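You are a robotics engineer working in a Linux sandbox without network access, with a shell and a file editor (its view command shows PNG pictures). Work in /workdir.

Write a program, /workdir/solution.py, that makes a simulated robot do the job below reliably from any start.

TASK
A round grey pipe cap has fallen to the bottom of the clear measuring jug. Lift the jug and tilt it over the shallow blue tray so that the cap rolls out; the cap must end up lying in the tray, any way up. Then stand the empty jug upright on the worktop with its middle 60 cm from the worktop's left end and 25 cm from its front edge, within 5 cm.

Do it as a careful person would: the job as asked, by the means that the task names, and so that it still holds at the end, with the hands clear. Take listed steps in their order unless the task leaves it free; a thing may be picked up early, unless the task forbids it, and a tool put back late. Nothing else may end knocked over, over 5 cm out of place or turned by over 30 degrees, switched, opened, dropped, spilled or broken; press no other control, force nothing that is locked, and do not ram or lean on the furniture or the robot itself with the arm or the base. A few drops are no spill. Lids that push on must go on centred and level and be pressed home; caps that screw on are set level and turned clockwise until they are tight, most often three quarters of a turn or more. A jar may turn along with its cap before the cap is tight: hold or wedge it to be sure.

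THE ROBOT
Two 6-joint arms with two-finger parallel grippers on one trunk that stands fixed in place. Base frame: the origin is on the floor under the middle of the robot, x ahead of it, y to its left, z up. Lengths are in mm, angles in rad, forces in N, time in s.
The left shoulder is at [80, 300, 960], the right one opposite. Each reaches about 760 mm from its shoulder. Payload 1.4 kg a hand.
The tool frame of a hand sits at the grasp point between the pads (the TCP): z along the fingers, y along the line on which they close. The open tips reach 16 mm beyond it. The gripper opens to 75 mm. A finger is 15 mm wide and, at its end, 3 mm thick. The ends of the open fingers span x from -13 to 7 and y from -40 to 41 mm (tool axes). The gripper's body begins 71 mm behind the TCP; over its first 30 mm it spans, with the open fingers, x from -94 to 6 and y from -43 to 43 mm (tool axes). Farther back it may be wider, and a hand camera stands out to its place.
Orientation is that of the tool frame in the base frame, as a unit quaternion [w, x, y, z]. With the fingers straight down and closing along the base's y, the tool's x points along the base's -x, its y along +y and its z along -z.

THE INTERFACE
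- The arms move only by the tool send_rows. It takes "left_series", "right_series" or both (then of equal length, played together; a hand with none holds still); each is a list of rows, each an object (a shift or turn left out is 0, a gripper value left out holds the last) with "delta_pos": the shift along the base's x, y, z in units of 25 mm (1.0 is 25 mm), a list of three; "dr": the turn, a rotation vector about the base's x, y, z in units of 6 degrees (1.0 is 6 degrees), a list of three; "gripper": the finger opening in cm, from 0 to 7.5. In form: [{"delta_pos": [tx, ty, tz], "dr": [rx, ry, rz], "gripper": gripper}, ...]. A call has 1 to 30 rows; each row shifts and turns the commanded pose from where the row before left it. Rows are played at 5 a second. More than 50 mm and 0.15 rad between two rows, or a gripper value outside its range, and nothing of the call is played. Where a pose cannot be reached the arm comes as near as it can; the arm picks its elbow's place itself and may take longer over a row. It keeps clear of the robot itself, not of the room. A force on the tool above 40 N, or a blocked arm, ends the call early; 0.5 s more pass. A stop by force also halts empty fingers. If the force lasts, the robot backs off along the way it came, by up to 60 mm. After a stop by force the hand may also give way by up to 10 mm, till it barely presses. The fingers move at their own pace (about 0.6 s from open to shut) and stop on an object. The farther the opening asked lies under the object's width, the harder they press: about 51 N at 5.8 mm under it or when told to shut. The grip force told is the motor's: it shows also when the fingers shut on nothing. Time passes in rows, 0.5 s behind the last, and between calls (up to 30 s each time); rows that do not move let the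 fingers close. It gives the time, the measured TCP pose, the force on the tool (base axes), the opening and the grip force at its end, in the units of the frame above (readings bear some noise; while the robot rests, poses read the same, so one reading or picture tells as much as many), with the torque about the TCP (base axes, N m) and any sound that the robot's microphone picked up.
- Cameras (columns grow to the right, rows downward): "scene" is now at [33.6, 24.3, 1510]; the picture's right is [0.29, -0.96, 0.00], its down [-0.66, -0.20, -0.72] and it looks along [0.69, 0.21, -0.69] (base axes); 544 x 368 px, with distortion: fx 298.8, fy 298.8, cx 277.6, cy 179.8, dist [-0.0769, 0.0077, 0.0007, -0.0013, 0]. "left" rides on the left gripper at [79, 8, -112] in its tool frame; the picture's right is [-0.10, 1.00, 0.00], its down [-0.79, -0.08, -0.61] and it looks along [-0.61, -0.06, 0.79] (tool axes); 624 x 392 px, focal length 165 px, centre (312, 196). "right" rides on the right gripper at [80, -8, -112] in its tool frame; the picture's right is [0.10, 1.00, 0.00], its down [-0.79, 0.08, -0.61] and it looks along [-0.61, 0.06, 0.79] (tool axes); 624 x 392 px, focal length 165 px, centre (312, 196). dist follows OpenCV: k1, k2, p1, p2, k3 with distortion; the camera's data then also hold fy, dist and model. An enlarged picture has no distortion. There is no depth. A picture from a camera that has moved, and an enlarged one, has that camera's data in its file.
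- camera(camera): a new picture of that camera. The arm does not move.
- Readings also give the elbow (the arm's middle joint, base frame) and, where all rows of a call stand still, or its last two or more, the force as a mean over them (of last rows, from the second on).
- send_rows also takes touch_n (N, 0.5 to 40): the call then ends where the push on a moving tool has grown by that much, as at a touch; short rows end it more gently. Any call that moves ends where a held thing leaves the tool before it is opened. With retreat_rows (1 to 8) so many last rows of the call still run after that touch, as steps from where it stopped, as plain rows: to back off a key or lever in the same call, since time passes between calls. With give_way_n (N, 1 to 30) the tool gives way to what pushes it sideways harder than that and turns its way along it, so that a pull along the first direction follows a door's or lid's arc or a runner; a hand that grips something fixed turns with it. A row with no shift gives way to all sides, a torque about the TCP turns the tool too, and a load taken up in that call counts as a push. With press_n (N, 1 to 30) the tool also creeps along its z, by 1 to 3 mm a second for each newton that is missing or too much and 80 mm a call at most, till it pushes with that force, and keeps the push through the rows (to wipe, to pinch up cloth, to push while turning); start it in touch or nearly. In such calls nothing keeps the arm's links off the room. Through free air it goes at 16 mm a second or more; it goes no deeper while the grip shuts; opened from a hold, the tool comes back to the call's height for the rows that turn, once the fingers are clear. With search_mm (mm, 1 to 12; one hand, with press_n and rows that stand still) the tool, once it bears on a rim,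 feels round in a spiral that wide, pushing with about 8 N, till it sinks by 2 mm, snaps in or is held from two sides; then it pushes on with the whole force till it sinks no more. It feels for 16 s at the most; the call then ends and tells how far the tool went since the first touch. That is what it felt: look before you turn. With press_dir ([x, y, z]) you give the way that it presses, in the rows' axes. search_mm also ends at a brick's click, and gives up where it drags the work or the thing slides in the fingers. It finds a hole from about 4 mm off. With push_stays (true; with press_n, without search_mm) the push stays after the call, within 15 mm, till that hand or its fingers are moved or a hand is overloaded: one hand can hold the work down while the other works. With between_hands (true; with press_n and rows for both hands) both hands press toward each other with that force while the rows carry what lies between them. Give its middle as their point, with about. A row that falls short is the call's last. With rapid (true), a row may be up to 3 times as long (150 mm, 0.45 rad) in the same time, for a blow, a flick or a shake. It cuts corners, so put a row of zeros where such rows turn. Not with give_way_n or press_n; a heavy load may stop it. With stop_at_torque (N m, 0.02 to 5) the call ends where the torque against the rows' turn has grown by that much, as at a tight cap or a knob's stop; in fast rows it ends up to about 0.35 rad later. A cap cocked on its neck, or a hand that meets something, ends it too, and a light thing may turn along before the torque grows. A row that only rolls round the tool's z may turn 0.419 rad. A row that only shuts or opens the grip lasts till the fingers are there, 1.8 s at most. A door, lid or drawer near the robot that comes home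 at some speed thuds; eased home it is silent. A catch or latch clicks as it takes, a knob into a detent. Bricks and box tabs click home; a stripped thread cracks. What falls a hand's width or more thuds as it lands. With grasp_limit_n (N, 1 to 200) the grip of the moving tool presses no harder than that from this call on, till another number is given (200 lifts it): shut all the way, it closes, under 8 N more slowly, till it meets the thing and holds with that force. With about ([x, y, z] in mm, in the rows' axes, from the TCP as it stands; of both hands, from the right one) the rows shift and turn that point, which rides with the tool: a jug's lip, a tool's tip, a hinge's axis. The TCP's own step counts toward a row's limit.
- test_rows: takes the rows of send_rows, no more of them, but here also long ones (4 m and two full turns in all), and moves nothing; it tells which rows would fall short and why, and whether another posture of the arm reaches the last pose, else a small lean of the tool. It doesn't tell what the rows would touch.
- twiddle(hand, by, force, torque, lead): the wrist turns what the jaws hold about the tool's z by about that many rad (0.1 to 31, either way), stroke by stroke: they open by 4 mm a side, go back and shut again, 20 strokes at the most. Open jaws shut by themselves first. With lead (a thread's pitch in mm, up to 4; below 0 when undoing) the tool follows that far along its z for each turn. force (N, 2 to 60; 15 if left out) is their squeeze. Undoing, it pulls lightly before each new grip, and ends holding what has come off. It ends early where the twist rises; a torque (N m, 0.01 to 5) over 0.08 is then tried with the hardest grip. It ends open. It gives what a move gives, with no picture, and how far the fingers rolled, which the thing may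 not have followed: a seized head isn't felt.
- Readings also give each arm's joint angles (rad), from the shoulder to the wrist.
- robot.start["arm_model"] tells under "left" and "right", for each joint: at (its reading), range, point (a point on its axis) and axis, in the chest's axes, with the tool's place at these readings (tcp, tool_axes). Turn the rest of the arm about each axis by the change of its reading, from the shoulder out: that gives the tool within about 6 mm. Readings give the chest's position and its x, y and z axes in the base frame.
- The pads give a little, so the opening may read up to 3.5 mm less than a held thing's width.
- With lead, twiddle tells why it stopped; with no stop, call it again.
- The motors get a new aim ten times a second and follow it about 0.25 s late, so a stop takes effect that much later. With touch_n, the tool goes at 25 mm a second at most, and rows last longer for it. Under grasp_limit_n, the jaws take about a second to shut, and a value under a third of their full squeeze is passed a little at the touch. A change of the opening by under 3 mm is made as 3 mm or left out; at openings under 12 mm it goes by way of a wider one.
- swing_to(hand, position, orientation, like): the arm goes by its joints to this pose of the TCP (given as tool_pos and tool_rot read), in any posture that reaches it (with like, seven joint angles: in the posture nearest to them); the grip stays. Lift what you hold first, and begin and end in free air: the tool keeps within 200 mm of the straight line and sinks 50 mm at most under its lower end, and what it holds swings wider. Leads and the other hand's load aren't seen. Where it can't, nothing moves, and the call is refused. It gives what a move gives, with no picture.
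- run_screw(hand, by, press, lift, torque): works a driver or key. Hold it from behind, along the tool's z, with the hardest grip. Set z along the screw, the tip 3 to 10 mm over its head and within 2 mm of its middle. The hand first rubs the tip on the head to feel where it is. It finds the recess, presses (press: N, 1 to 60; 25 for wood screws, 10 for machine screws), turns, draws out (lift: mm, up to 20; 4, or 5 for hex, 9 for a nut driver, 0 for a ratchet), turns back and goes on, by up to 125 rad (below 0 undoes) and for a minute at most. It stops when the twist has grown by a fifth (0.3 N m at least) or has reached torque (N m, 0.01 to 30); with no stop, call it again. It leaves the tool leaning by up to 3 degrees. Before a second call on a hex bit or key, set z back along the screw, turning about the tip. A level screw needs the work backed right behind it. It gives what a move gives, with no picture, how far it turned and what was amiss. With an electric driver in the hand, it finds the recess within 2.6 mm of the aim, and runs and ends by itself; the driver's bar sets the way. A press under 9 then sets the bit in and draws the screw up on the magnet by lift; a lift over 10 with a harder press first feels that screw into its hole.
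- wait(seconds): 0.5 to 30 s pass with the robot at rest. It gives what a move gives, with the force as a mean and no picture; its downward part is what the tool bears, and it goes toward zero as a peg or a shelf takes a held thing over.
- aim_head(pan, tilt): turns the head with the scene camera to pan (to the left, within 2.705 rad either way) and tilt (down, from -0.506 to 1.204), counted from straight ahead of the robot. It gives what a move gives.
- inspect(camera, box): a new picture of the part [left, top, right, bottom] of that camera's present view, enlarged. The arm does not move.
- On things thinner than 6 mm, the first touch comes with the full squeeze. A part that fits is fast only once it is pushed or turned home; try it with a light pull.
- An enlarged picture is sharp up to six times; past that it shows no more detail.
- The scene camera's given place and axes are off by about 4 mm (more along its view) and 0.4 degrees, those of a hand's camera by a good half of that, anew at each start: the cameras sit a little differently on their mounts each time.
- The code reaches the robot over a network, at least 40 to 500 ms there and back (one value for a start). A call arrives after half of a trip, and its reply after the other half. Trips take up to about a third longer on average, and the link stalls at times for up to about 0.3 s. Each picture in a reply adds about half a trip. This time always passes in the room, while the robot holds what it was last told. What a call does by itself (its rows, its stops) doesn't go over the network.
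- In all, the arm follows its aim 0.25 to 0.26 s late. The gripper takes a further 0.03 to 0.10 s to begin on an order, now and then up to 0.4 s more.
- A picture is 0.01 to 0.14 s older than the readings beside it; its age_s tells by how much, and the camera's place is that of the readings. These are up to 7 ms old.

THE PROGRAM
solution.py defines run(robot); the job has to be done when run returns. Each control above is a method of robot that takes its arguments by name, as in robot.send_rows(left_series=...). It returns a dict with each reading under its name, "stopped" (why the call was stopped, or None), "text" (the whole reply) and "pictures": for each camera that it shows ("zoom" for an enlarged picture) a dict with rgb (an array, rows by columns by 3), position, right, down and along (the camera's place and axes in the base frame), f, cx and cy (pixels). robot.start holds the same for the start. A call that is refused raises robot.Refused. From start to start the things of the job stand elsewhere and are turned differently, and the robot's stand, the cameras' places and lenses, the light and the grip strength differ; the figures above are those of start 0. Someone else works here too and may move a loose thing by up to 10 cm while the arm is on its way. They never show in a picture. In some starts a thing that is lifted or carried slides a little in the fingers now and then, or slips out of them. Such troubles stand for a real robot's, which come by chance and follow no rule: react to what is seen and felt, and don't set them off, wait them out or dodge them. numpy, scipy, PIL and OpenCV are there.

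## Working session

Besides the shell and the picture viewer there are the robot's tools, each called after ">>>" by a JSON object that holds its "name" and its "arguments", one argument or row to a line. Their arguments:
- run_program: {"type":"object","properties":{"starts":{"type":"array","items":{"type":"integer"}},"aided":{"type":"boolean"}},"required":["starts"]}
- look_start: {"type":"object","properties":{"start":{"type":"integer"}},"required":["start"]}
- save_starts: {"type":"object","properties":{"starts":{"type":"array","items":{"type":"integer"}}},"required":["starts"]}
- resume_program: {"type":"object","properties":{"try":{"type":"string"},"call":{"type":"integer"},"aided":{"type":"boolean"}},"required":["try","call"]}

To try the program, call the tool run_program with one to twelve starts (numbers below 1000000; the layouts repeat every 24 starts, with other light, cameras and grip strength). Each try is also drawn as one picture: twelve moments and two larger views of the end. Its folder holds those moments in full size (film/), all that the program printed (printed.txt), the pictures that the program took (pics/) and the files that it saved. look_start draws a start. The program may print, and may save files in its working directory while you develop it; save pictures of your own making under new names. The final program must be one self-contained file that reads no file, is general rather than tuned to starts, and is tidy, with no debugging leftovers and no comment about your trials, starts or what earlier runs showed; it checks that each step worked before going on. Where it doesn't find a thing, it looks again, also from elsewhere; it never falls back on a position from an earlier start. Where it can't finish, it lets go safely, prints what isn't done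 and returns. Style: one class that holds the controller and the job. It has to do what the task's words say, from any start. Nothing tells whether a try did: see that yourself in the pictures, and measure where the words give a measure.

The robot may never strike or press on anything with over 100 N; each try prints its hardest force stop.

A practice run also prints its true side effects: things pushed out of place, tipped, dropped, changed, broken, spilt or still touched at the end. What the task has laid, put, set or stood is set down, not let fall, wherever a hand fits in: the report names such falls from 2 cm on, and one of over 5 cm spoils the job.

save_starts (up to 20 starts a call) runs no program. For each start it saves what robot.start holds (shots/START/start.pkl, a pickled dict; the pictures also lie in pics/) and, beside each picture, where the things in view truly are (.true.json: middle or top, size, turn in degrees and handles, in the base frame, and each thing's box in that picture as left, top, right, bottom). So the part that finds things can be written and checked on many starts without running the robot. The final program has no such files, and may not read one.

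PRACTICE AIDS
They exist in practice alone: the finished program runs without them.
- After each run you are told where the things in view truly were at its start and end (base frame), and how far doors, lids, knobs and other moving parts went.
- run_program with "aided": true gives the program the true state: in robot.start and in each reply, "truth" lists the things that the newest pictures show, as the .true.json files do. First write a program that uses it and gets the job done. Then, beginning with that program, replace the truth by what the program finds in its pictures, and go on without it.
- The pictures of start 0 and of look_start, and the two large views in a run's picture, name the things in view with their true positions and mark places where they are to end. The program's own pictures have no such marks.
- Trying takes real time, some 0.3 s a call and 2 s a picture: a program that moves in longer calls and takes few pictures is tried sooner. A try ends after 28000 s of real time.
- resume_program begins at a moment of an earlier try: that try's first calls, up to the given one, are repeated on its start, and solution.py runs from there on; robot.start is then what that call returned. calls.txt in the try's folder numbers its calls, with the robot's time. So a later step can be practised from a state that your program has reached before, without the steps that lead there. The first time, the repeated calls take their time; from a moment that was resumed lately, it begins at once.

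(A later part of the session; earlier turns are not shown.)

```bash
cd /workdir && cat mk.sh && ./mk.sh && cat solution.py | sed -n 1,330p
```

```text
#!/bin/sh
cd /workdir/dev; cat p_head.py p_kin.py p_move.py p_see.py p_find.py p_job.py $1 > ../solution.py; python -m py_compile ../solution.py; wc -l ../solution.py; rm -rf ../__pycache__
923 ../solution.py
"""Tip a pipe cap out of a measuring jug into a tray, then stand the jug at its place.

Poses are 4x4 matrices in the base frame (mm), often stacked along leading axes. The jug's
frame lies in the middle of its foot, with x toward the handle and z toward the mouth.
"""
import cv2
import numpy as np
from scipy.ndimage import map_coordinates
from scipy.spatial.transform import Rotation
from scipy.stats import qmc

X, Y, Z = np.eye(3)
rad = np.radians
inv = np.linalg.inv


def norm(vectors):
    return np.linalg.norm(vectors, axis=-1)


def unit(vectors):
    return vectors / norm(vectors)[..., None]


def shift(x=0.0, y=0.0, z=0.0):
    """Poses that only shift."""
    offset = np.stack(np.broadcast_arrays(x, y, z), -1)
    pose = np.tile(np.eye(4), offset.shape[:-1] + (1, 1))
    pose[..., :3, 3] = offset
    return pose


def turn(axis, angle=1.0):
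    """Poses that only turn: by an angle about an axis, or by a rotation vector."""
    vector = np.asarray(angle, float)[..., None] * axis
    pose = np.tile(np.eye(4), vector.shape[:-1] + (1, 1))
    matrices = Rotation.from_rotvec(vector.reshape(-1, 3)).as_matrix()
    pose[..., :3, :3] = matrices.reshape(vector.shape + (3,))
    return pose


def place(pose, points):
    """Points given in the frame of a pose, in the frame that the pose is given in."""
    return points @ pose[..., :3, :3].swapaxes(-1, -2) + pose[..., None, :3, 3]


def difference(start, end):
    """The shift and the rotation vector that lead from one pose to another."""
    matrices = end[..., :3, :3] @ start[..., :3, :3].swapaxes(-1, -2)
    vector = Rotation.from_matrix(matrices.reshape(-1, 3, 3)).as_rotvec()
    return end[..., :3, 3] - start[..., :3, 3], vector.reshape(matrices.shape[:-1])


def between(start, end, shares):
    """Poses at these shares of the straight way from start to end, along a new last stack axis."""
    step, vector = difference(start, end)
    shares = np.asarray(shares, float)[:, None]
    poses = turn(vector[..., None, :] * shares) @ start[..., None, :, :]
    poses[..., :3, 3] = start[..., None, :3, 3] + step[..., None, :] * shares
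    return poses


def nudged(poses, pivot, amounts):
    """Poses shifted by the first three amounts and turned about the pivot by the last three."""
    ends = np.moveaxis(pivot + amounts[..., :3], -1, 0)
    return shift(*ends) @ turn(amounts[..., 3:]) @ shift(*np.moveaxis(-pivot, -1, 0)) @ poses


def heading(pose):
    """The direction of a pose's x axis seen from above; tipping about its y axis keeps it."""
    return np.arctan2(-pose[..., 0, 1], pose[..., 1, 1])


def project(picture, points):
    """The pixels at which a picture without distortion shows these points."""
    rays = points - picture["position"]
    scale = picture["f"] / np.maximum(rays @ picture["along"], 1.0)
    return np.stack([picture["cx"] + scale * (rays @ picture["right"]),
                     picture["cy"] + scale * (rays @ picture["down"])], -1)


def taken_along(picture, pose):
    """The picture with its camera's place and axes carried along by this pose."""
    axes = {axis: pose[:3, :3] @ picture[axis] for axis in ("right", "down", "along")}
    return {**picture, **axes, "position": pose[:3, :3] @ picture["position"] + pose[:3, 3]}


def sample(image, pixels):
    return map_coordinates(image, [pixels[..., 1], pixels[..., 0]], order=1)


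def ring(radius, height, angles):
    """Points on a level circle round the z axis."""
    return np.stack(np.broadcast_arrays(radius * np.cos(angles), radius * np.sin(angles), height), -1)


class JugJob:
    """Controller and job: looks, plans within the reach of both arms, acts and checks."""

    HANDS = ("right", "left")
    WORKTOP = 906.0
    FROM_LEFT, FROM_FRONT, GOAL_LEEWAY = 600.0, 250.0, 28.0
    HEAD_AIMS = ((0.05, 0.85), (-0.25, 0.8), (0.35, 0.8), (0.05, 0.65))
    MOST_GRIPS = 10

    # The shapes of the things. MARKS are the heights of the lines of the jug's scale.
    FOOT_RADIUS, RIM_RADIUS, JUG_HEIGHT, SPOUT, TAPER = 49.3, 59.4, 145.0, 12.0, 0.069
    MARKS = np.array([19.5, 35.8, 51.3, 66.4, 81.0, 95.0, 108.7, 121.7])
    # The handle's middle line, from its free end up and round to the wall, and its half thickness.
    HANDLE = np.vstack([np.linspace([94.4, 0, 34.5], [96.9, 0, 113.0], 12),
                        [[96.6, 0, 119.1], [95.1, 0, 124.1], [92.4, 0, 128.0], [88.5, 0, 130.8], [83.6, 0, 132.4]],
                        np.linspace([77.5, 0, 133.0], [64.0, 0, 133.0], 5)])
    HANDLE_HALF = np.array([4.5, 12.3, 4.5])
    LIP = np.array([[-RIM_RADIUS - SPOUT, 0.0, JUG_HEIGHT]])
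    JUG_MIDDLE = np.array([[8.0, 0.0, JUG_HEIGHT / 2]])
    JUG_HULL = np.vstack([ring(FOOT_RADIUS, 0.0, rad(np.arange(0, 360, 30))),
                          ring(RIM_RADIUS, JUG_HEIGHT, rad(np.arange(0, 360, 30))),
                          [[-55.0, 0.0, 70.0]], LIP])
    TRAY_HALF, TRAY_HEIGHT, TRAY_FLOOR = np.array([85.0, 60.0]), 20.0, 4.0
    CAP_SIZE = 42.0

    # Balls that enclose a hand, in its tool frame: x, y, z and radius.
    HAND_BALLS = np.array([[0, -22, 5, 12], [0, 22, 5, 12], [-5, -35, -55, 15], [-5, 35, -55, 15],
                           [-80, -35, -65, 18], [-80, 35, -65, 18], [-44, 0, -100, 50],
                           [79, 0, -112, 18], [-44, 0, -166, 50]], float)
    # The fingers pinch the handle from the jug's side. They open little, to stay clear of its wall.
    GRIP_POINT, GRIP_PITCH, GRIP_OPENING = (97.0, 70.0), rad(23), 30.0
    # Stops on the way in, as distances before the handle.
    STAGING, NEAR_STAGING, CLOSE_UP, AT_HANDLE = 170.0, 125.0, 80.0, 40.0
    CARRY_GAP, LIP_GAP = 24.0, 3.0
    # The cap stays in the jug up to LOW_TILT, at which the lip is lowered into the tray.
    SAFE_TILT, LOW_TILT, FULL_TILT, UTMOST_TILT = rad(85), rad(97), rad(116), rad(135)
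    EMPTY_SHADE = 0.04

    class Setback(Exception):
        """A step did not work; the job goes on from what is seen afterwards."""

    def __init__(self, robot):
        self.robot = robot
        self.state = dict(robot.start)
        self.arms = {hand: self.arm_geometry(hand) for hand in self.HANDS}
        # How each tool truly lies from its reading: a shift, and a turn about the TCP.
        self.drift = {hand: np.zeros(6) for hand in self.HANDS}
        # Where each tool would be if it bore nothing.
        self.command = {hand: self.tool(hand) for hand in self.HANDS}
        self.corner = None    # the worktop's front left corner, x pointing to the back
        self.tray = None
        self.clutter = []     # other things on the worktop: (pose, half sides, height)
        self.jug = None       # the jug where it last stood
        self.hold = None      # the tool's pose in the jug's frame, while the jug is held
        self.pinch = None     # the same, as the fingers closed
        self.pours = 0        # how often the jug was tipped over the tray
        self.poured = False   # whether the jug counts as empty
        self.cap_in_tray = False

    # ------------------------------------------------------------------ reach and clearance

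    def arm_geometry(self, hand):
        """Link lengths and the limits of the angles that arm_angles works with."""
        model = self.state["arm_model"][hand]
        joints = [0, 1, 3, 4, 5, 6]
        points = np.array(model["point"])[joints] + self.state["chest position"]
        axes = np.array(model["axis"])[joints]
        tool = shift(*(np.array(model["tcp"]) + self.state["chest position"]))
        tool[:3, :3] = np.array(model["tool_axes"]).T
        wrist = points[4] + axes[4] * ((points[5] - points[4]) @ axes[4])
        arm = {"base": np.append(points[0, :2], points[1, 2]),
               "offset": norm(points[1, :2] - points[0, :2]),
               "links": norm(np.diff([*points[1:4], wrist], axis=0)),
               "wrist": place(inv(tool), wrist[None])}
        side = np.cross(Z, unit((wrist - arm["base"]) * [1, 1, 0]))
        senses = [Z, -side, side, -side, np.cross(wrist - points[3], side), tool[:3, 2]]
        signs = np.sign((axes * senses).sum(1))
        room = np.array(model["range"])[joints] - np.array(model["at"])[joints, None]
        arm["limits"] = np.sort(self.arm_angles(arm, tool)[0][:, None] + signs[:, None] * room)
        return arm

    @staticmethod
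    def arm_angles(arm, tools):
        """Inverse kinematics: the six angles, the reach left over and the forearm's end."""
        upper, fore, short = arm["links"]
        wrist = place(tools, arm["wrist"])[..., 0, :] - arm["base"]
        out = unit(wrist * [1, 1, 0])
        along, thumb = tools[..., :3, 2], tools[..., :3, 0]
        yaw = np.arcsin(np.clip((along * np.cross(Z, out)).sum(-1), -1, 1))
        pitch = np.arctan2(along[..., 2], (along * out).sum(-1))
        cos, sin = np.cos(pitch)[..., None], np.sin(pitch)[..., None]
        under = sin * out - cos * Z
        roll = np.arctan2((thumb * np.cross(along, under)).sum(-1), (thumb * under).sum(-1))
        end = wrist - short * (cos * out + sin * Z)
        ahead, up = (end * out).sum(-1) - arm["offset"], end[..., 2]
        span = np.hypot(ahead, up)
        elbow = np.arccos(np.clip((span ** 2 - upper ** 2 - fore ** 2) / (2 * upper * fore), -1, 1))
        lift = np.arctan2(up, ahead) + np.arctan2(fore * np.sin(elbow), upper + fore * np.cos(elbow))
        swing = np.arctan2(out[..., 1], out[..., 0])
        angles = np.stack([swing, lift, elbow, pitch - lift + elbow, yaw, roll], -1)
        return angles, upper + fore - span, end + arm["base"]

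    def ground(self, points, radii=0.0, jug=None):
        """The height of what lies under or close beside these points, with sloping flanks."""
        tray_top = self.CAP_SIZE if self.poured else self.TRAY_HEIGHT
        boxes = self.clutter + [(self.tray, self.TRAY_HALF, tray_top)]
        if jug is not None:
            middle = place(jug, self.JUG_MIDDLE)[0]
            boxes = boxes + [(shift(*middle) @ turn(Z, heading(jug)), np.array([95.0, 62.0]), 165.0)]
        heights = np.zeros(points.shape[:-1])
        for pose, half, top in boxes:
            outside = norm(np.maximum(np.abs(place(inv(pose), points)[..., :2]) - half, 0))
            heights = np.maximum(heights, top - 2 * np.maximum(outside - radii - 12, 0))
        return self.WORKTOP + heights

    def slack(self, hand, tools, jug=None):
        """The least room that the arm has at each pose; from 1 on it is enough."""
        arm = self.arms[hand]
        angles, reach, forearm = self.arm_angles(arm, nudged(tools, tools[..., :3, 3], -self.drift[hand]))
        joints = np.minimum(angles - arm["limits"][:, 0], arm["limits"][:, 1] - angles).min(-1)
        centres = np.concatenate([place(tools, self.HAND_BALLS[:, :3]), forearm[..., None, :]], -2)
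        radii = np.append(self.HAND_BALLS[:, 3], 50.0)
        above = (centres[..., 2] - radii - self.ground(centres, radii, jug)).min(-1)
        wall = -(place(inv(self.corner), centres)[..., 1] + radii).max(-1)
        shoulder = (norm(centres - arm["base"] - X * arm["offset"]) - radii).min(-1) - 62
        trunk = (norm(centres[..., :2]) - radii).min(-1) - 80
        other = self.HANDS[hand == self.HANDS[0]]
        idle = place(self.rest_pose(other), np.array([[0.0, 0.0, -60.0]]))
        apart = (norm(centres - idle) - radii).min(-1) - 90
        return np.minimum.reduce([joints / rad(6), reach / 25, above / 8, (wall + 40) / 20,
                                  shoulder / 10, trunk / 20, apart / 20])

    # ------------------------------------------------------------------ planning

    @staticmethod
    def level_hand(azimuth, pitch):
        """The tool pointing outward and a little down, with its camera underneath."""
        return turn(Z, azimuth) @ turn(Y, np.pi / 2 + pitch)

    def rest_pose(self, hand):
        side = 1 if hand == "left" else -1
        return shift(315, 335 * side, 985) @ self.level_hand(rad(8) * side, rad(20))

    def approach_rise(self, back):
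        """How much higher than at the handle the hand keeps that far before it."""
        return 0.3 * np.maximum(back - self.CLOSE_UP, 0)

    def grip(self, side, back=0.0):
        """The tool in the jug's frame, at the handle or that far before it, on either side."""
        radius, height = self.GRIP_POINT
        return (shift(radius, -side * back, height + self.approach_rise(back))
                @ self.level_hand(side * np.pi / 2, self.GRIP_PITCH))

    def standing(self, x, y, yaw):
        """Upright poses on the worktop."""
        return shift(x, y, self.WORKTOP) @ turn(Z, yaw)

    def upright(self, jug):
        return self.standing(*jug[:2, 3], heading(jug))

    def spots(self, xs, ys, yaws):
        """Standing poses for all combinations of these coordinates."""
        return self.standing(*(grid.ravel() for grid in np.meshgrid(xs, ys, yaws)))

    def hover(self, jugs):
        """These poses of the jug, raised or lowered to leave the carrying gap under it."""
        points = place(jugs, self.JUG_HULL)
        return shift(z=(self.ground(points) - points[..., 2]).max(-1) + self.CARRY_GAP) @ jugs

    def carry_way(self, start, end, hold, count=9):
        """Tool poses that take the upright jug low over the worktop from start to end."""
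        tools = between(start @ hold, end @ hold, np.linspace(0, 1, count))
        return self.hover(tools @ inv(hold)) @ hold

    def pour_way(self, first_yaw, last_yaw, tilts, low=False):
        """Jug poses from upright beside the tray to tipped, with the lip over or in its near part."""
        yaw = first_yaw + (tilts / self.FULL_TILT) ** 2 * (last_yaw - first_yaw)
        slant = np.abs(ring(1.0, 0.0, last_yaw - heading(self.tray))[..., :2]) + 1e-6
        short = ((self.TRAY_HALF - 38) / slant).min(-1)
        lips = (self.tray[:3, 3] + ring(short, self.TRAY_FLOOR + self.LIP_GAP, last_yaw)
                + ring(70 * np.maximum(1 - tilts / self.SAFE_TILT, 0), 0.0, yaw))
        jugs = turn(Z, yaw) @ turn(Y, -tilts)
        jugs[..., :3, 3] = lips - place(jugs, self.LIP)[..., 0, :]
        return jugs if low else self.hover(jugs)

    def pick_slack(self, hand, side, jugs):
        """The slack on the way in to the handles of these jugs."""
        backs = np.array([0.0, self.CLOSE_UP, self.NEAR_STAGING])
        return self.slack(hand, jugs[..., None, :, :] @ self.grip(side, backs)).min(-1)

    def plan_pour(self, hand, hold, jug):
        """The slack and the jug's first and last yaw for the easiest way of pouring."""
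        first, swing = (grid.ravel() for grid in np.meshgrid(rad(np.arange(0, 360, 10)),
                                                             rad(np.arange(-120, 121, 10))))
        yaws = first[:, None], (first + swing)[:, None]
        jugs = np.concatenate([self.pour_way(*yaws, np.linspace(0, self.FULL_TILT, 8)),
                               self.pour_way(*yaws, np.array([self.LOW_TILT, self.FULL_TILT]), low=True)], 1)
        slack = np.minimum(self.slack(hand, jugs @ hold).min(-1),
                           self.slack(hand, self.carry_way(jug, jugs[:, 0], hold)).min(-1))
        detour = np.abs(swing) + norm(difference(jug, jugs[:, 0])[1])
        best = np.argmax(np.minimum(slack, 2.0) - 0.25 * detour + (slack >= 1))
        return slack[best], first[best], first[best] + swing[best]

    def plan_stand(self, hand, hold, start, spots, cost=0.0):
        """The slack and the pose for the easiest of these places to stand the jug at."""
        side = np.sign(hold[1, 2])
        foot = place(spots, self.JUG_HULL[:12])
        free = 1 - (self.ground(foot).max(-1) - self.WORKTOP) / 5
        inside = (place(inv(self.corner), foot)[..., :2] * [1, -1]).min((-1, -2)) / 15
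        slack = np.minimum.reduce([self.pick_slack(hand, side, spots), inside, np.where(free < 1, free, 9),
                                   self.slack(hand, self.carry_way(start, spots, hold)).min(-1)])
        detour = norm(difference(start, spots)[1])
        best = np.argmax(np.minimum(slack, 2.0) - 0.25 * detour - cost + (slack >= 1))
        return slack[best], spots[best]

    def goal(self):
        return place(self.corner, np.array([[self.FROM_FRONT, -self.FROM_LEFT, 0.0]]))[0]

    def plan_goal(self, hand, hold, start):
        """The slack and the pose for standing the jug at the goal, with its handle any way round."""
        offsets = np.vstack([[0, 0, 0], ring(15.0, 0.0, rad(np.arange(0, 360, 45)))])
        spots = self.standing(*(self.goal() + offsets[:, None]).transpose(2, 0, 1)[:2],
                              rad(np.arange(0, 360, 10))) @ shift(-self.JUG_MIDDLE[0, 0])
        cost = np.repeat(norm(offsets) / 15, spots.shape[1])
        return self.plan_stand(hand, hold, start, spots.reshape(-1, 4, 4), cost)

    def plan_relay(self, hand, hold, start):
        """A place from which a fresh grip, of either hand, can do the next step of the job."""
        spots = self.spots(self.corner[0, 3] + np.arange(80, 281, 40), np.arange(-200, 201, 40),
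                           rad(np.arange(0, 360, 20)))
        onward = np.full(len(spots), -9.0)
        for taker in self.HANDS:
            for side in (1, -1):
                reached = self.pick_slack(taker, side, spots)
```

```bash
cd /workdir && sed -n 330,640p solution.py
```

```text
                reached = self.pick_slack(taker, side, spots)
                plan = self.plan_goal if self.poured else self.plan_pour
                ahead = plan(taker, self.grip(side), spots[reached.argmax()])[0]
                onward = np.maximum(onward, np.minimum(reached, ahead))
        good = onward >= min(1.2, onward.max())
        far = norm(spots[:, :2, 3] - start[:2, 3]) / 400
        return self.plan_stand(hand, hold, start, spots[good], (far - np.minimum(onward, 2.0))[good])

    def choose_grip(self):
        """The hand and the side of the jug with which the most of the job gets done."""
        options = []
        for hand in self.HANDS:
            for side in (1, -1):
                slacks = [self.pick_slack(hand, side, self.jug)]
                if slacks[0] < 0.3:
                    continue
                hold, start = self.grip(side), self.jug
                if not self.poured:
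                    slack, first, last = self.plan_pour(hand, hold, start)
                    slacks.append(slack)
                    start = self.pour_way(first, last, np.zeros(1))[0]
                slacks.append(self.plan_goal(hand, hold, start)[0])
                least = np.minimum.accumulate(slacks)
                steps = int((least >= 1).sum())
                options.append((steps, least[max(steps - 1, 0)], hand, side))
        if not options:
            raise self.Setback("the jug's handle is out of reach")
        return max(options)[2:]

    # ------------------------------------------------------------------ moving

    def ask(self, control, **arguments):
        """Call a control of the robot and keep its readings."""
        try:
            reply = getattr(self.robot, control)(**arguments)
        except self.robot.Refused as refusal:
            raise self.Setback(f"{control} was refused: {refusal}") from None
        self.state.update(reply)
        return reply

    def reading(self, hand):
        w, x, y, z = self.state[hand + "_tool_rot"]
        return shift(*self.state[hand + "_tool_pos"]) @ turn(Rotation.from_quat([x, y, z, w]).as_rotvec())

    def tool(self, hand):
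        """Where the tool truly is, as far as is known."""
        reading = self.reading(hand)
        return nudged(reading, reading[:3, 3], self.drift[hand])

    def move(self, hand, way, speed=22.0, spin=0.1, origin=None):
        """Lead the tool through these poses, at most so many mm and rad a row.

        The rows start from the reading, so the lead that the soft joints need now is kept.
        """
        origin = self.tool(hand) if origin is None else origin
        way = np.concatenate([[origin], np.reshape(way, (-1, 4, 4))])
        steps, turns = difference(way[:-1], way[1:])
        ends = np.cumsum(np.append(0, np.maximum(norm(steps) / speed, norm(turns) / spin) + 1e-6))
        marks = np.interp(np.linspace(0, ends[-1], int(np.ceil(ends[-1])) + 1), ends, range(len(way)))
        legs = np.minimum(marks.astype(int), len(way) - 2)
        poses = np.array([between(way[leg], way[leg + 1], [mark - leg])[0] for leg, mark in zip(legs, marks)])
        for first in range(0, len(poses) - 1, 30):
            part = poses[first:first + 31]
            rows = [{"delta_pos": (step / 25).tolist(), "dr": (vector / rad(6)).tolist()}
                    for step, vector in zip(*difference(part[:-1], part[1:]))]
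            reply = self.ask("send_rows", **{hand + "_series": rows})
            command, moved = self.command[hand], np.concatenate(difference(part[0], part[-1]))
            self.command[hand] = self.tool(hand) if reply["stopped"] else nudged(command, command[:3, 3], moved)
            if self.hold is not None and self.state[hand + "_gripper_width"] < 3:
                self.jug, self.hold = self.upright(self.held_jug(hand)), None
                raise self.Setback("the jug has left the fingers")
            if reply["stopped"] or "out of reach" in reply["text"]:
                raise self.Setback(f"the {hand} arm did not get through: {reply['stopped'] or 'out of reach'}")

    def settle(self, hand, pose, within=3.0, tries=3):
        """Correct what the tool trails behind this pose."""
        for _ in range(tries):
            step, vector = difference(self.tool(hand), pose)
            if norm(step) < within and norm(vector) < within / 120:
                return
            self.move(hand, pose, speed=10.0, spin=0.04)

    def set_fingers(self, hand, opening):
        """Open or shut the fingers; gives the opening that they come to."""
        self.ask("send_rows", **{hand + "_series": [{"gripper": opening / 10}, {}, {}]})
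        return self.state[hand + "_gripper_width"]

    def travel(self, hand, target):
        """Take the empty hand to a pose by the lowest way that is clear."""
        start, shares = self.tool(hand), np.linspace(0, 1, 8)
        ways = []
        for rise in (0, 30, 60, 110, 170, 220):
            stops = np.array([start, shift(z=rise) @ start, shift(z=rise) @ target, target])
            way = between(stops[:-1], stops[1:], shares).reshape(-1, 4, 4)
            slack = self.slack(hand, way, self.jug)
            ways.append((min(slack.min(), slack[0], slack[-1], 1.0), -rise, way))
        self.move(hand, max(ways, key=lambda option: option[:2])[2], speed=30.0, spin=0.12)


    # ------------------------------------------------------------------ matching the jug's outline to pictures

    @staticmethod
    def darkness(picture):
        """A map of the picture's dark grey parts, such as the hands."""
        brightest = picture["rgb"].max(2)
        return (brightest < 0.5 * np.percentile(brightest, 70)) & (np.ptp(picture["rgb"], axis=2) < 20)

    def edge_field(self, picture, blur):
        """The picture's gradients of log brightness, blanked around the hands."""
        hidden = cv2.dilate(self.darkness(picture).astype(np.uint8), np.ones((int(4 * blur) | 1,) * 2))
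        gradients = np.gradient(cv2.GaussianBlur(np.log(picture["rgb"].mean(2) + 10), (0, 0), blur))
        return [gradient * blur * (1 - hidden) for gradient in gradients[::-1]]

    @staticmethod
    def agreement(field, pixels, normals):
        """From -1 to 1: how clearly an edge with this normal runs through each pixel."""
        across, down = (sample(gradient, pixels) for gradient in field)
        square = np.abs(across * normals[..., 0] + down * normals[..., 1])
        askew = np.abs(down * normals[..., 0] - across * normals[..., 1])
        return (square - askew) / (square + askew + 0.012)

    def drawn(self, picture, poses):
        """The pixels and normals of the outline's short pieces, for a jug in these poses."""
        curves = self.jug_outline(place(inv(poses), picture["position"][None]))
        curves = [project(picture, place(poses, curve)) for curve in curves]
        middles = np.concatenate([(curve[..., 1:, :] + curve[..., :-1, :]) / 2 for curve in curves], -2)
        pieces = np.concatenate([np.diff(curve, axis=-2) for curve in curves], -2)
        return middles, unit(pieces[..., ::-1] * [1, -1] + 1e-9)

    def jug_outline(self, eye):
        """The jug's edges as curves in its frame, for an eye at that place."""
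        angles = np.linspace(-np.pi, np.pi, 49)
        curves = [ring(-self.RIM_RADIUS - self.SPOUT * np.exp(-(angles / 0.3) ** 2), self.JUG_HEIGHT, angles)]
        facing = np.arctan2(eye[..., 1], eye[..., 0])
        half = np.arccos(np.clip((self.FOOT_RADIUS + self.TAPER * eye[..., 2]) / norm(eye[..., :2]), -1, 1))
        for radius, height in ((self.FOOT_RADIUS, 0.0), (self.FOOT_RADIUS + 0.7, 4.7)):
            curves.append(ring(radius, height, facing + half * np.linspace(-0.9, 0.9, 15)))
        heights = np.linspace(5, 120, 17)
        for sign in (1, -1):
            curves.append(ring(self.FOOT_RADIUS - 1.3 + self.TAPER * heights, heights, facing + sign * half))
        for number, height in enumerate(self.MARKS):
            angles = rad([-110, -105, -100, -95][:2 + 2 * (number % 2)])
            curves.append(ring(self.FOOT_RADIUS + self.TAPER * height, height, angles))
        sight = np.cross(unit(np.gradient(self.HANDLE, axis=0)), self.HANDLE - eye)
        bulge = sight * self.HANDLE_HALF ** 2 / norm(sight * self.HANDLE_HALF)[..., None]
        tip = self.HANDLE[0] + np.array([[4, 0, -2.4], [1.6, 0, -4.7], [-1.6, 0, -4.7], [-4, 0, -2.4]])
        return curves + [self.HANDLE + bulge, self.HANDLE - bulge, tip]

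    def match(self, picture, field, poses):
        """How well the jug's outline lies on the picture's edges in each of these poses."""
        return self.agreement(field, *self.drawn(picture, poses)).mean(-1)

    def refine(self, picture, fields, guess, pivot, spread, amounts):
        """Draw the outline onto the edges near it; amounts are in units of spread from the guess."""
        for reach in (6, 5, 4, 3, 3, 2, 2, 2, 1.5, 1.5, 1.5, 1.5):
            field = fields[reach < 3]
            trials = nudged(guess, pivot, (amounts + 0.01 * np.eye(7, 6, -1)) * spread)
            pixels, normals = self.drawn(picture, trials)
            offsets = np.linspace(-3, 3, 25) * reach
            probes = pixels[0, :, None] + offsets[:, None] * normals[0, :, None]
            weights = np.maximum(self.agreement(field, probes, normals[0, :, None]), 0) ** 4
            weights *= np.exp(-0.5 * (offsets / reach) ** 2)
            total = weights.sum(1)
            gaps = weights @ offsets / (total + 1e-9)
            slopes = ((pixels[1:] - pixels[0]) * normals[0]).sum(-1) / 0.01
            weighted = slopes * total / (total + 0.1) / (reach ** 2 + gaps ** 2)
            amounts = amounts + np.linalg.solve(weighted @ slopes.T + np.eye(6), 1.3 * weighted @ gaps - amounts)
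        pose = nudged(guess, pivot, amounts * spread)
        return pose, self.match(picture, field, pose)

    def fit(self, picture, guess, pivot, spread, count=1500):
        """The best pose of the jug near the guess, and how well it matches.

        spread tells how far off the guess may be: three shifts, and three turns about the pivot.
        """
        fields = [self.edge_field(picture, blur) for blur in (2.2, 1.0)]
        trials = 3 * qmc.Halton(6, seed=0).random(count) - 1.5
        scores = self.match(picture, fields[0], nudged(guess, pivot, trials * spread))
        starts = [np.zeros(6), *trials[np.argsort(-scores)[:5]]]
        return max((self.refine(picture, fields, guess, pivot, spread, start) for start in starts),
                   key=lambda found: found[1])

    # ------------------------------------------------------------------ finding things

    @staticmethod
    def blueness(picture):
        """A map from 0 to 1 of the picture's blue parts."""
        rgb = cv2.GaussianBlur(picture["rgb"].astype(np.float32), (0, 0), 1.0) + 5
        tint = np.log(rgb[..., 2] / rgb[..., 0])
        return np.clip((tint - np.percentile(tint, 30) - 0.2) / 0.2, 0, 1)

    def in_sight(self, picture, jug):
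        """A map of the head's picture: 1 where neither a forearm nor the jug covers it."""
        bodies = [] if jug is None else [place(jug, self.JUG_HULL * [1.1, 1.1, 1.03])]
        girth = ring(48.0, 0.0, np.arange(12) * np.pi / 6) @ [picture[axis] for axis in ("right", "down", "along")]
        for hand in self.HANDS:
            wrist = self.arm_angles(self.arms[hand], self.reading(hand))[2]
            bodies.append(np.vstack([wrist + girth, self.state[hand + "_elbow"] + girth]))
        seen = np.ones(picture["rgb"].shape[:2], np.uint8)
        for body in bodies:
            cv2.fillConvexPoly(seen, cv2.convexHull(project(picture, body).astype(np.int32)), 0)
        return seen.astype(float)

    def find_edge(self, picture, frames, stretch):
        """Of these frames, the one square to a long straight edge, moved along its x onto the first."""
        distances = np.arange(0, 800, 2.0)
        lines = np.stack(np.broadcast_arrays(distances[:, None], np.linspace(*stretch, 60), 0.0), -1)
        pixels = project(picture, place(frames, lines.reshape(-1, 3)))
        shade = sample(np.log(picture["rgb"].mean(2) + 10), pixels).reshape(len(frames), len(distances), -1)
        inner, outer = shade[:, :-4], shade[:, 4:]
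        steps = np.abs(np.median((inner - outer) * (inner * outer > 0), -1))
        best = steps.max(1).argmax()
        clear = np.flatnonzero(steps[best] > 0.035)
        if not len(clear):
            raise self.Setback("the worktop's edges are not in sight")
        return frames[best] @ shift(distances[clear[0] + steps[best, clear[0]:clear[0] + 5].argmax() + 2])

    def find_corner(self, picture):
        """The worktop's front left corner, sought outward from the tray."""
        frames = self.standing(*self.tray[:2, 3], rad(np.arange(170, 190.1, 0.25)))
        front = self.find_edge(picture, frames, (0, 450))
        left = self.find_edge(picture, front @ turn(Z, [-np.pi / 2]), (-520, -80))
        return left @ turn(Z, -np.pi / 2)

    def tray_match(self, picture, evidence, poses):
        """From -1 to 1 for each pose: whether the tray's outline has blue inside and none outside."""
        corners = np.pad(self.TRAY_HALF * [[1, 1], [-1, 1], [-1, -1], [1, -1]], ((0, 0), (0, 1)))
        shares = np.linspace(0.1, 0.9, 7)[:, None, None]
        edge = (corners + shares * (np.roll(corners, -1, 0) - corners)).reshape(-1, 3)
        outward = np.tile([Y, -X, -Y, X], (len(shares), 1))
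        far_side = ((place(inv(poses), picture["position"][None]) - edge) * outward).sum(-1) < 0
        edge = edge + far_side[..., None] * self.TRAY_HEIGHT * Z
        return np.mean([np.sign(inset) * sample(evidence, project(picture, place(poses, edge - inset * outward)))
                        for inset in (22, 10, 4, -4, -10, -22)], axis=(0, 2))

    def find_tray(self, picture, guess, reach, swing, jug=None):
        """The tray's best pose within so many mm and degrees of the guess, and how well it matches."""
        blue = self.blueness(picture)
        hands = cv2.morphologyEx((self.darkness(picture) * (blue < 0.5)).astype(np.uint8),
                                 cv2.MORPH_OPEN, np.ones((7, 7)))
        evidence = (2 * blue - 1) * self.in_sight(picture, jug) * (1 - cv2.dilate(hands, np.ones((5, 5))))
        best, offsets, angles = guess, np.arange(-reach, reach + 1, 10), np.arange(-swing, swing + 1, 10)
        for size in (8.0, 4.0, 2.0, 0.0):
            poses = best @ shift(z=-self.WORKTOP) @ self.spots(offsets, offsets, rad(angles))
            scores = self.tray_match(picture, evidence, poses) - norm(difference(guess, poses)[0]) / 2000
            best = poses[scores.argmax()]
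            offsets = angles = np.linspace(-size, size, 5)
        return best, scores.max()

    def grey_in_tray(self, picture):
        """The area of the largest patch inside the tray that is not blue."""
        x, y = np.meshgrid(*(np.arange(6 - half, half - 5, 2.0) for half in self.TRAY_HALF))
        pixels = project(picture, place(self.tray, np.stack([x, y, np.full_like(x, self.TRAY_HEIGHT)], -1)))
        grey = sample((1 - self.blueness(picture)) * self.in_sight(picture, self.jug), pixels) > 0.5
        solid = cv2.morphologyEx(grey.astype(np.uint8), cv2.MORPH_OPEN, np.ones((5, 5)))
        areas = cv2.connectedComponentsWithStats(solid)[2][1:, cv2.CC_STAT_AREA]
        return 4.0 * areas.max(initial=0)

    def cap_shade(self, picture, jug):
        """How much darker than its surroundings the corner of the tipped jug is where the cap rests."""
        patch = np.stack(np.meshgrid(np.linspace(-38, -14, 7), 0, np.linspace(12, 30, 5)), -1).reshape(-1, 3)
        shade = np.log(picture["rgb"].mean(2) + 10)
        corner, above, before = (np.median(sample(shade, project(picture, place(jug, patch + offset))))
                                 for offset in (0 * X, 51 * X, 40 * Z))
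        return (above + before) / 2 - corner

    def blue_things(self, picture):
        """The ground plans (pose and half sides) of the blue things at the worktop's level."""
        x, y = np.meshgrid(np.arange(300, 1000, 4.0), np.arange(-800, 800, 4.0))
        ground = np.stack([x, y, np.full_like(x, self.WORKTOP + self.TRAY_HEIGHT / 2)], -1)
        mask = sample(self.blueness(picture), project(picture, ground)) > 0.5
        count, labels = cv2.connectedComponents(mask.astype(np.uint8))
        patches = [ground[labels == label, :2] for label in range(1, count)]
        boxes = [cv2.minAreaRect(patch.astype(np.float32)) for patch in patches if len(patch) > 200]
        return [(self.standing(*middle, rad(angle)), np.array(sides) / 2) for middle, sides, angle in boxes]

    def find_jug(self, picture):
        """The likeliest pose of the standing jug anywhere on the worktop, and how well it matches."""
        field = self.edge_field(picture, 1.3)
        poses = self.corner @ shift(z=-self.WORKTOP) @ self.spots(np.arange(30, 480, 6), np.arange(-1000, -30, 6), 0)
        scores = self.match(picture, field, poses)
        offsets, found = np.arange(-6, 7, 3), []
        for _ in range(6):
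            x, y = poses[scores.argmax(), :2, 3]
            scores[norm(poses[:, :2, 3] - [x, y]) < 30] = -1
            turned = self.spots(x + offsets, y + offsets, rad(np.arange(0, 360, 5)))
            matches = self.match(picture, field, turned)
            found.append((turned[matches.argmax()], matches.max()))
        return max(found, key=lambda option: option[1])

    # ------------------------------------------------------------------ looking

    def snap(self, camera, points=None):
        """A new picture, enlarged around these points if any; a hand's is placed where it truly is."""
        def placed(picture):
            if camera == "scene":
                return picture
            return taken_along(picture, self.tool(camera) @ inv(self.reading(camera)))

        picture = placed(self.ask("camera", camera=camera)["pictures"][camera])
        if points is None:
            return picture
        pixels, size = project(picture, points), np.array(picture["rgb"].shape[1::-1])
        box = [*np.clip(pixels.min(0) - 10, 0, size - 40), *np.clip(pixels.max(0) + 10, 40, size)]
        return placed(self.ask("inspect", camera=camera, box=[int(side) for side in box])["pictures"]["zoom"])

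    @staticmethod
    def around(pose, radius, height):
        """Points that enclose an upright cylinder standing on this pose."""
        angles = np.arange(8) * np.pi / 4
        return place(pose, np.vstack([ring(radius, 0.0, angles), ring(radius, height, angles)]))
```

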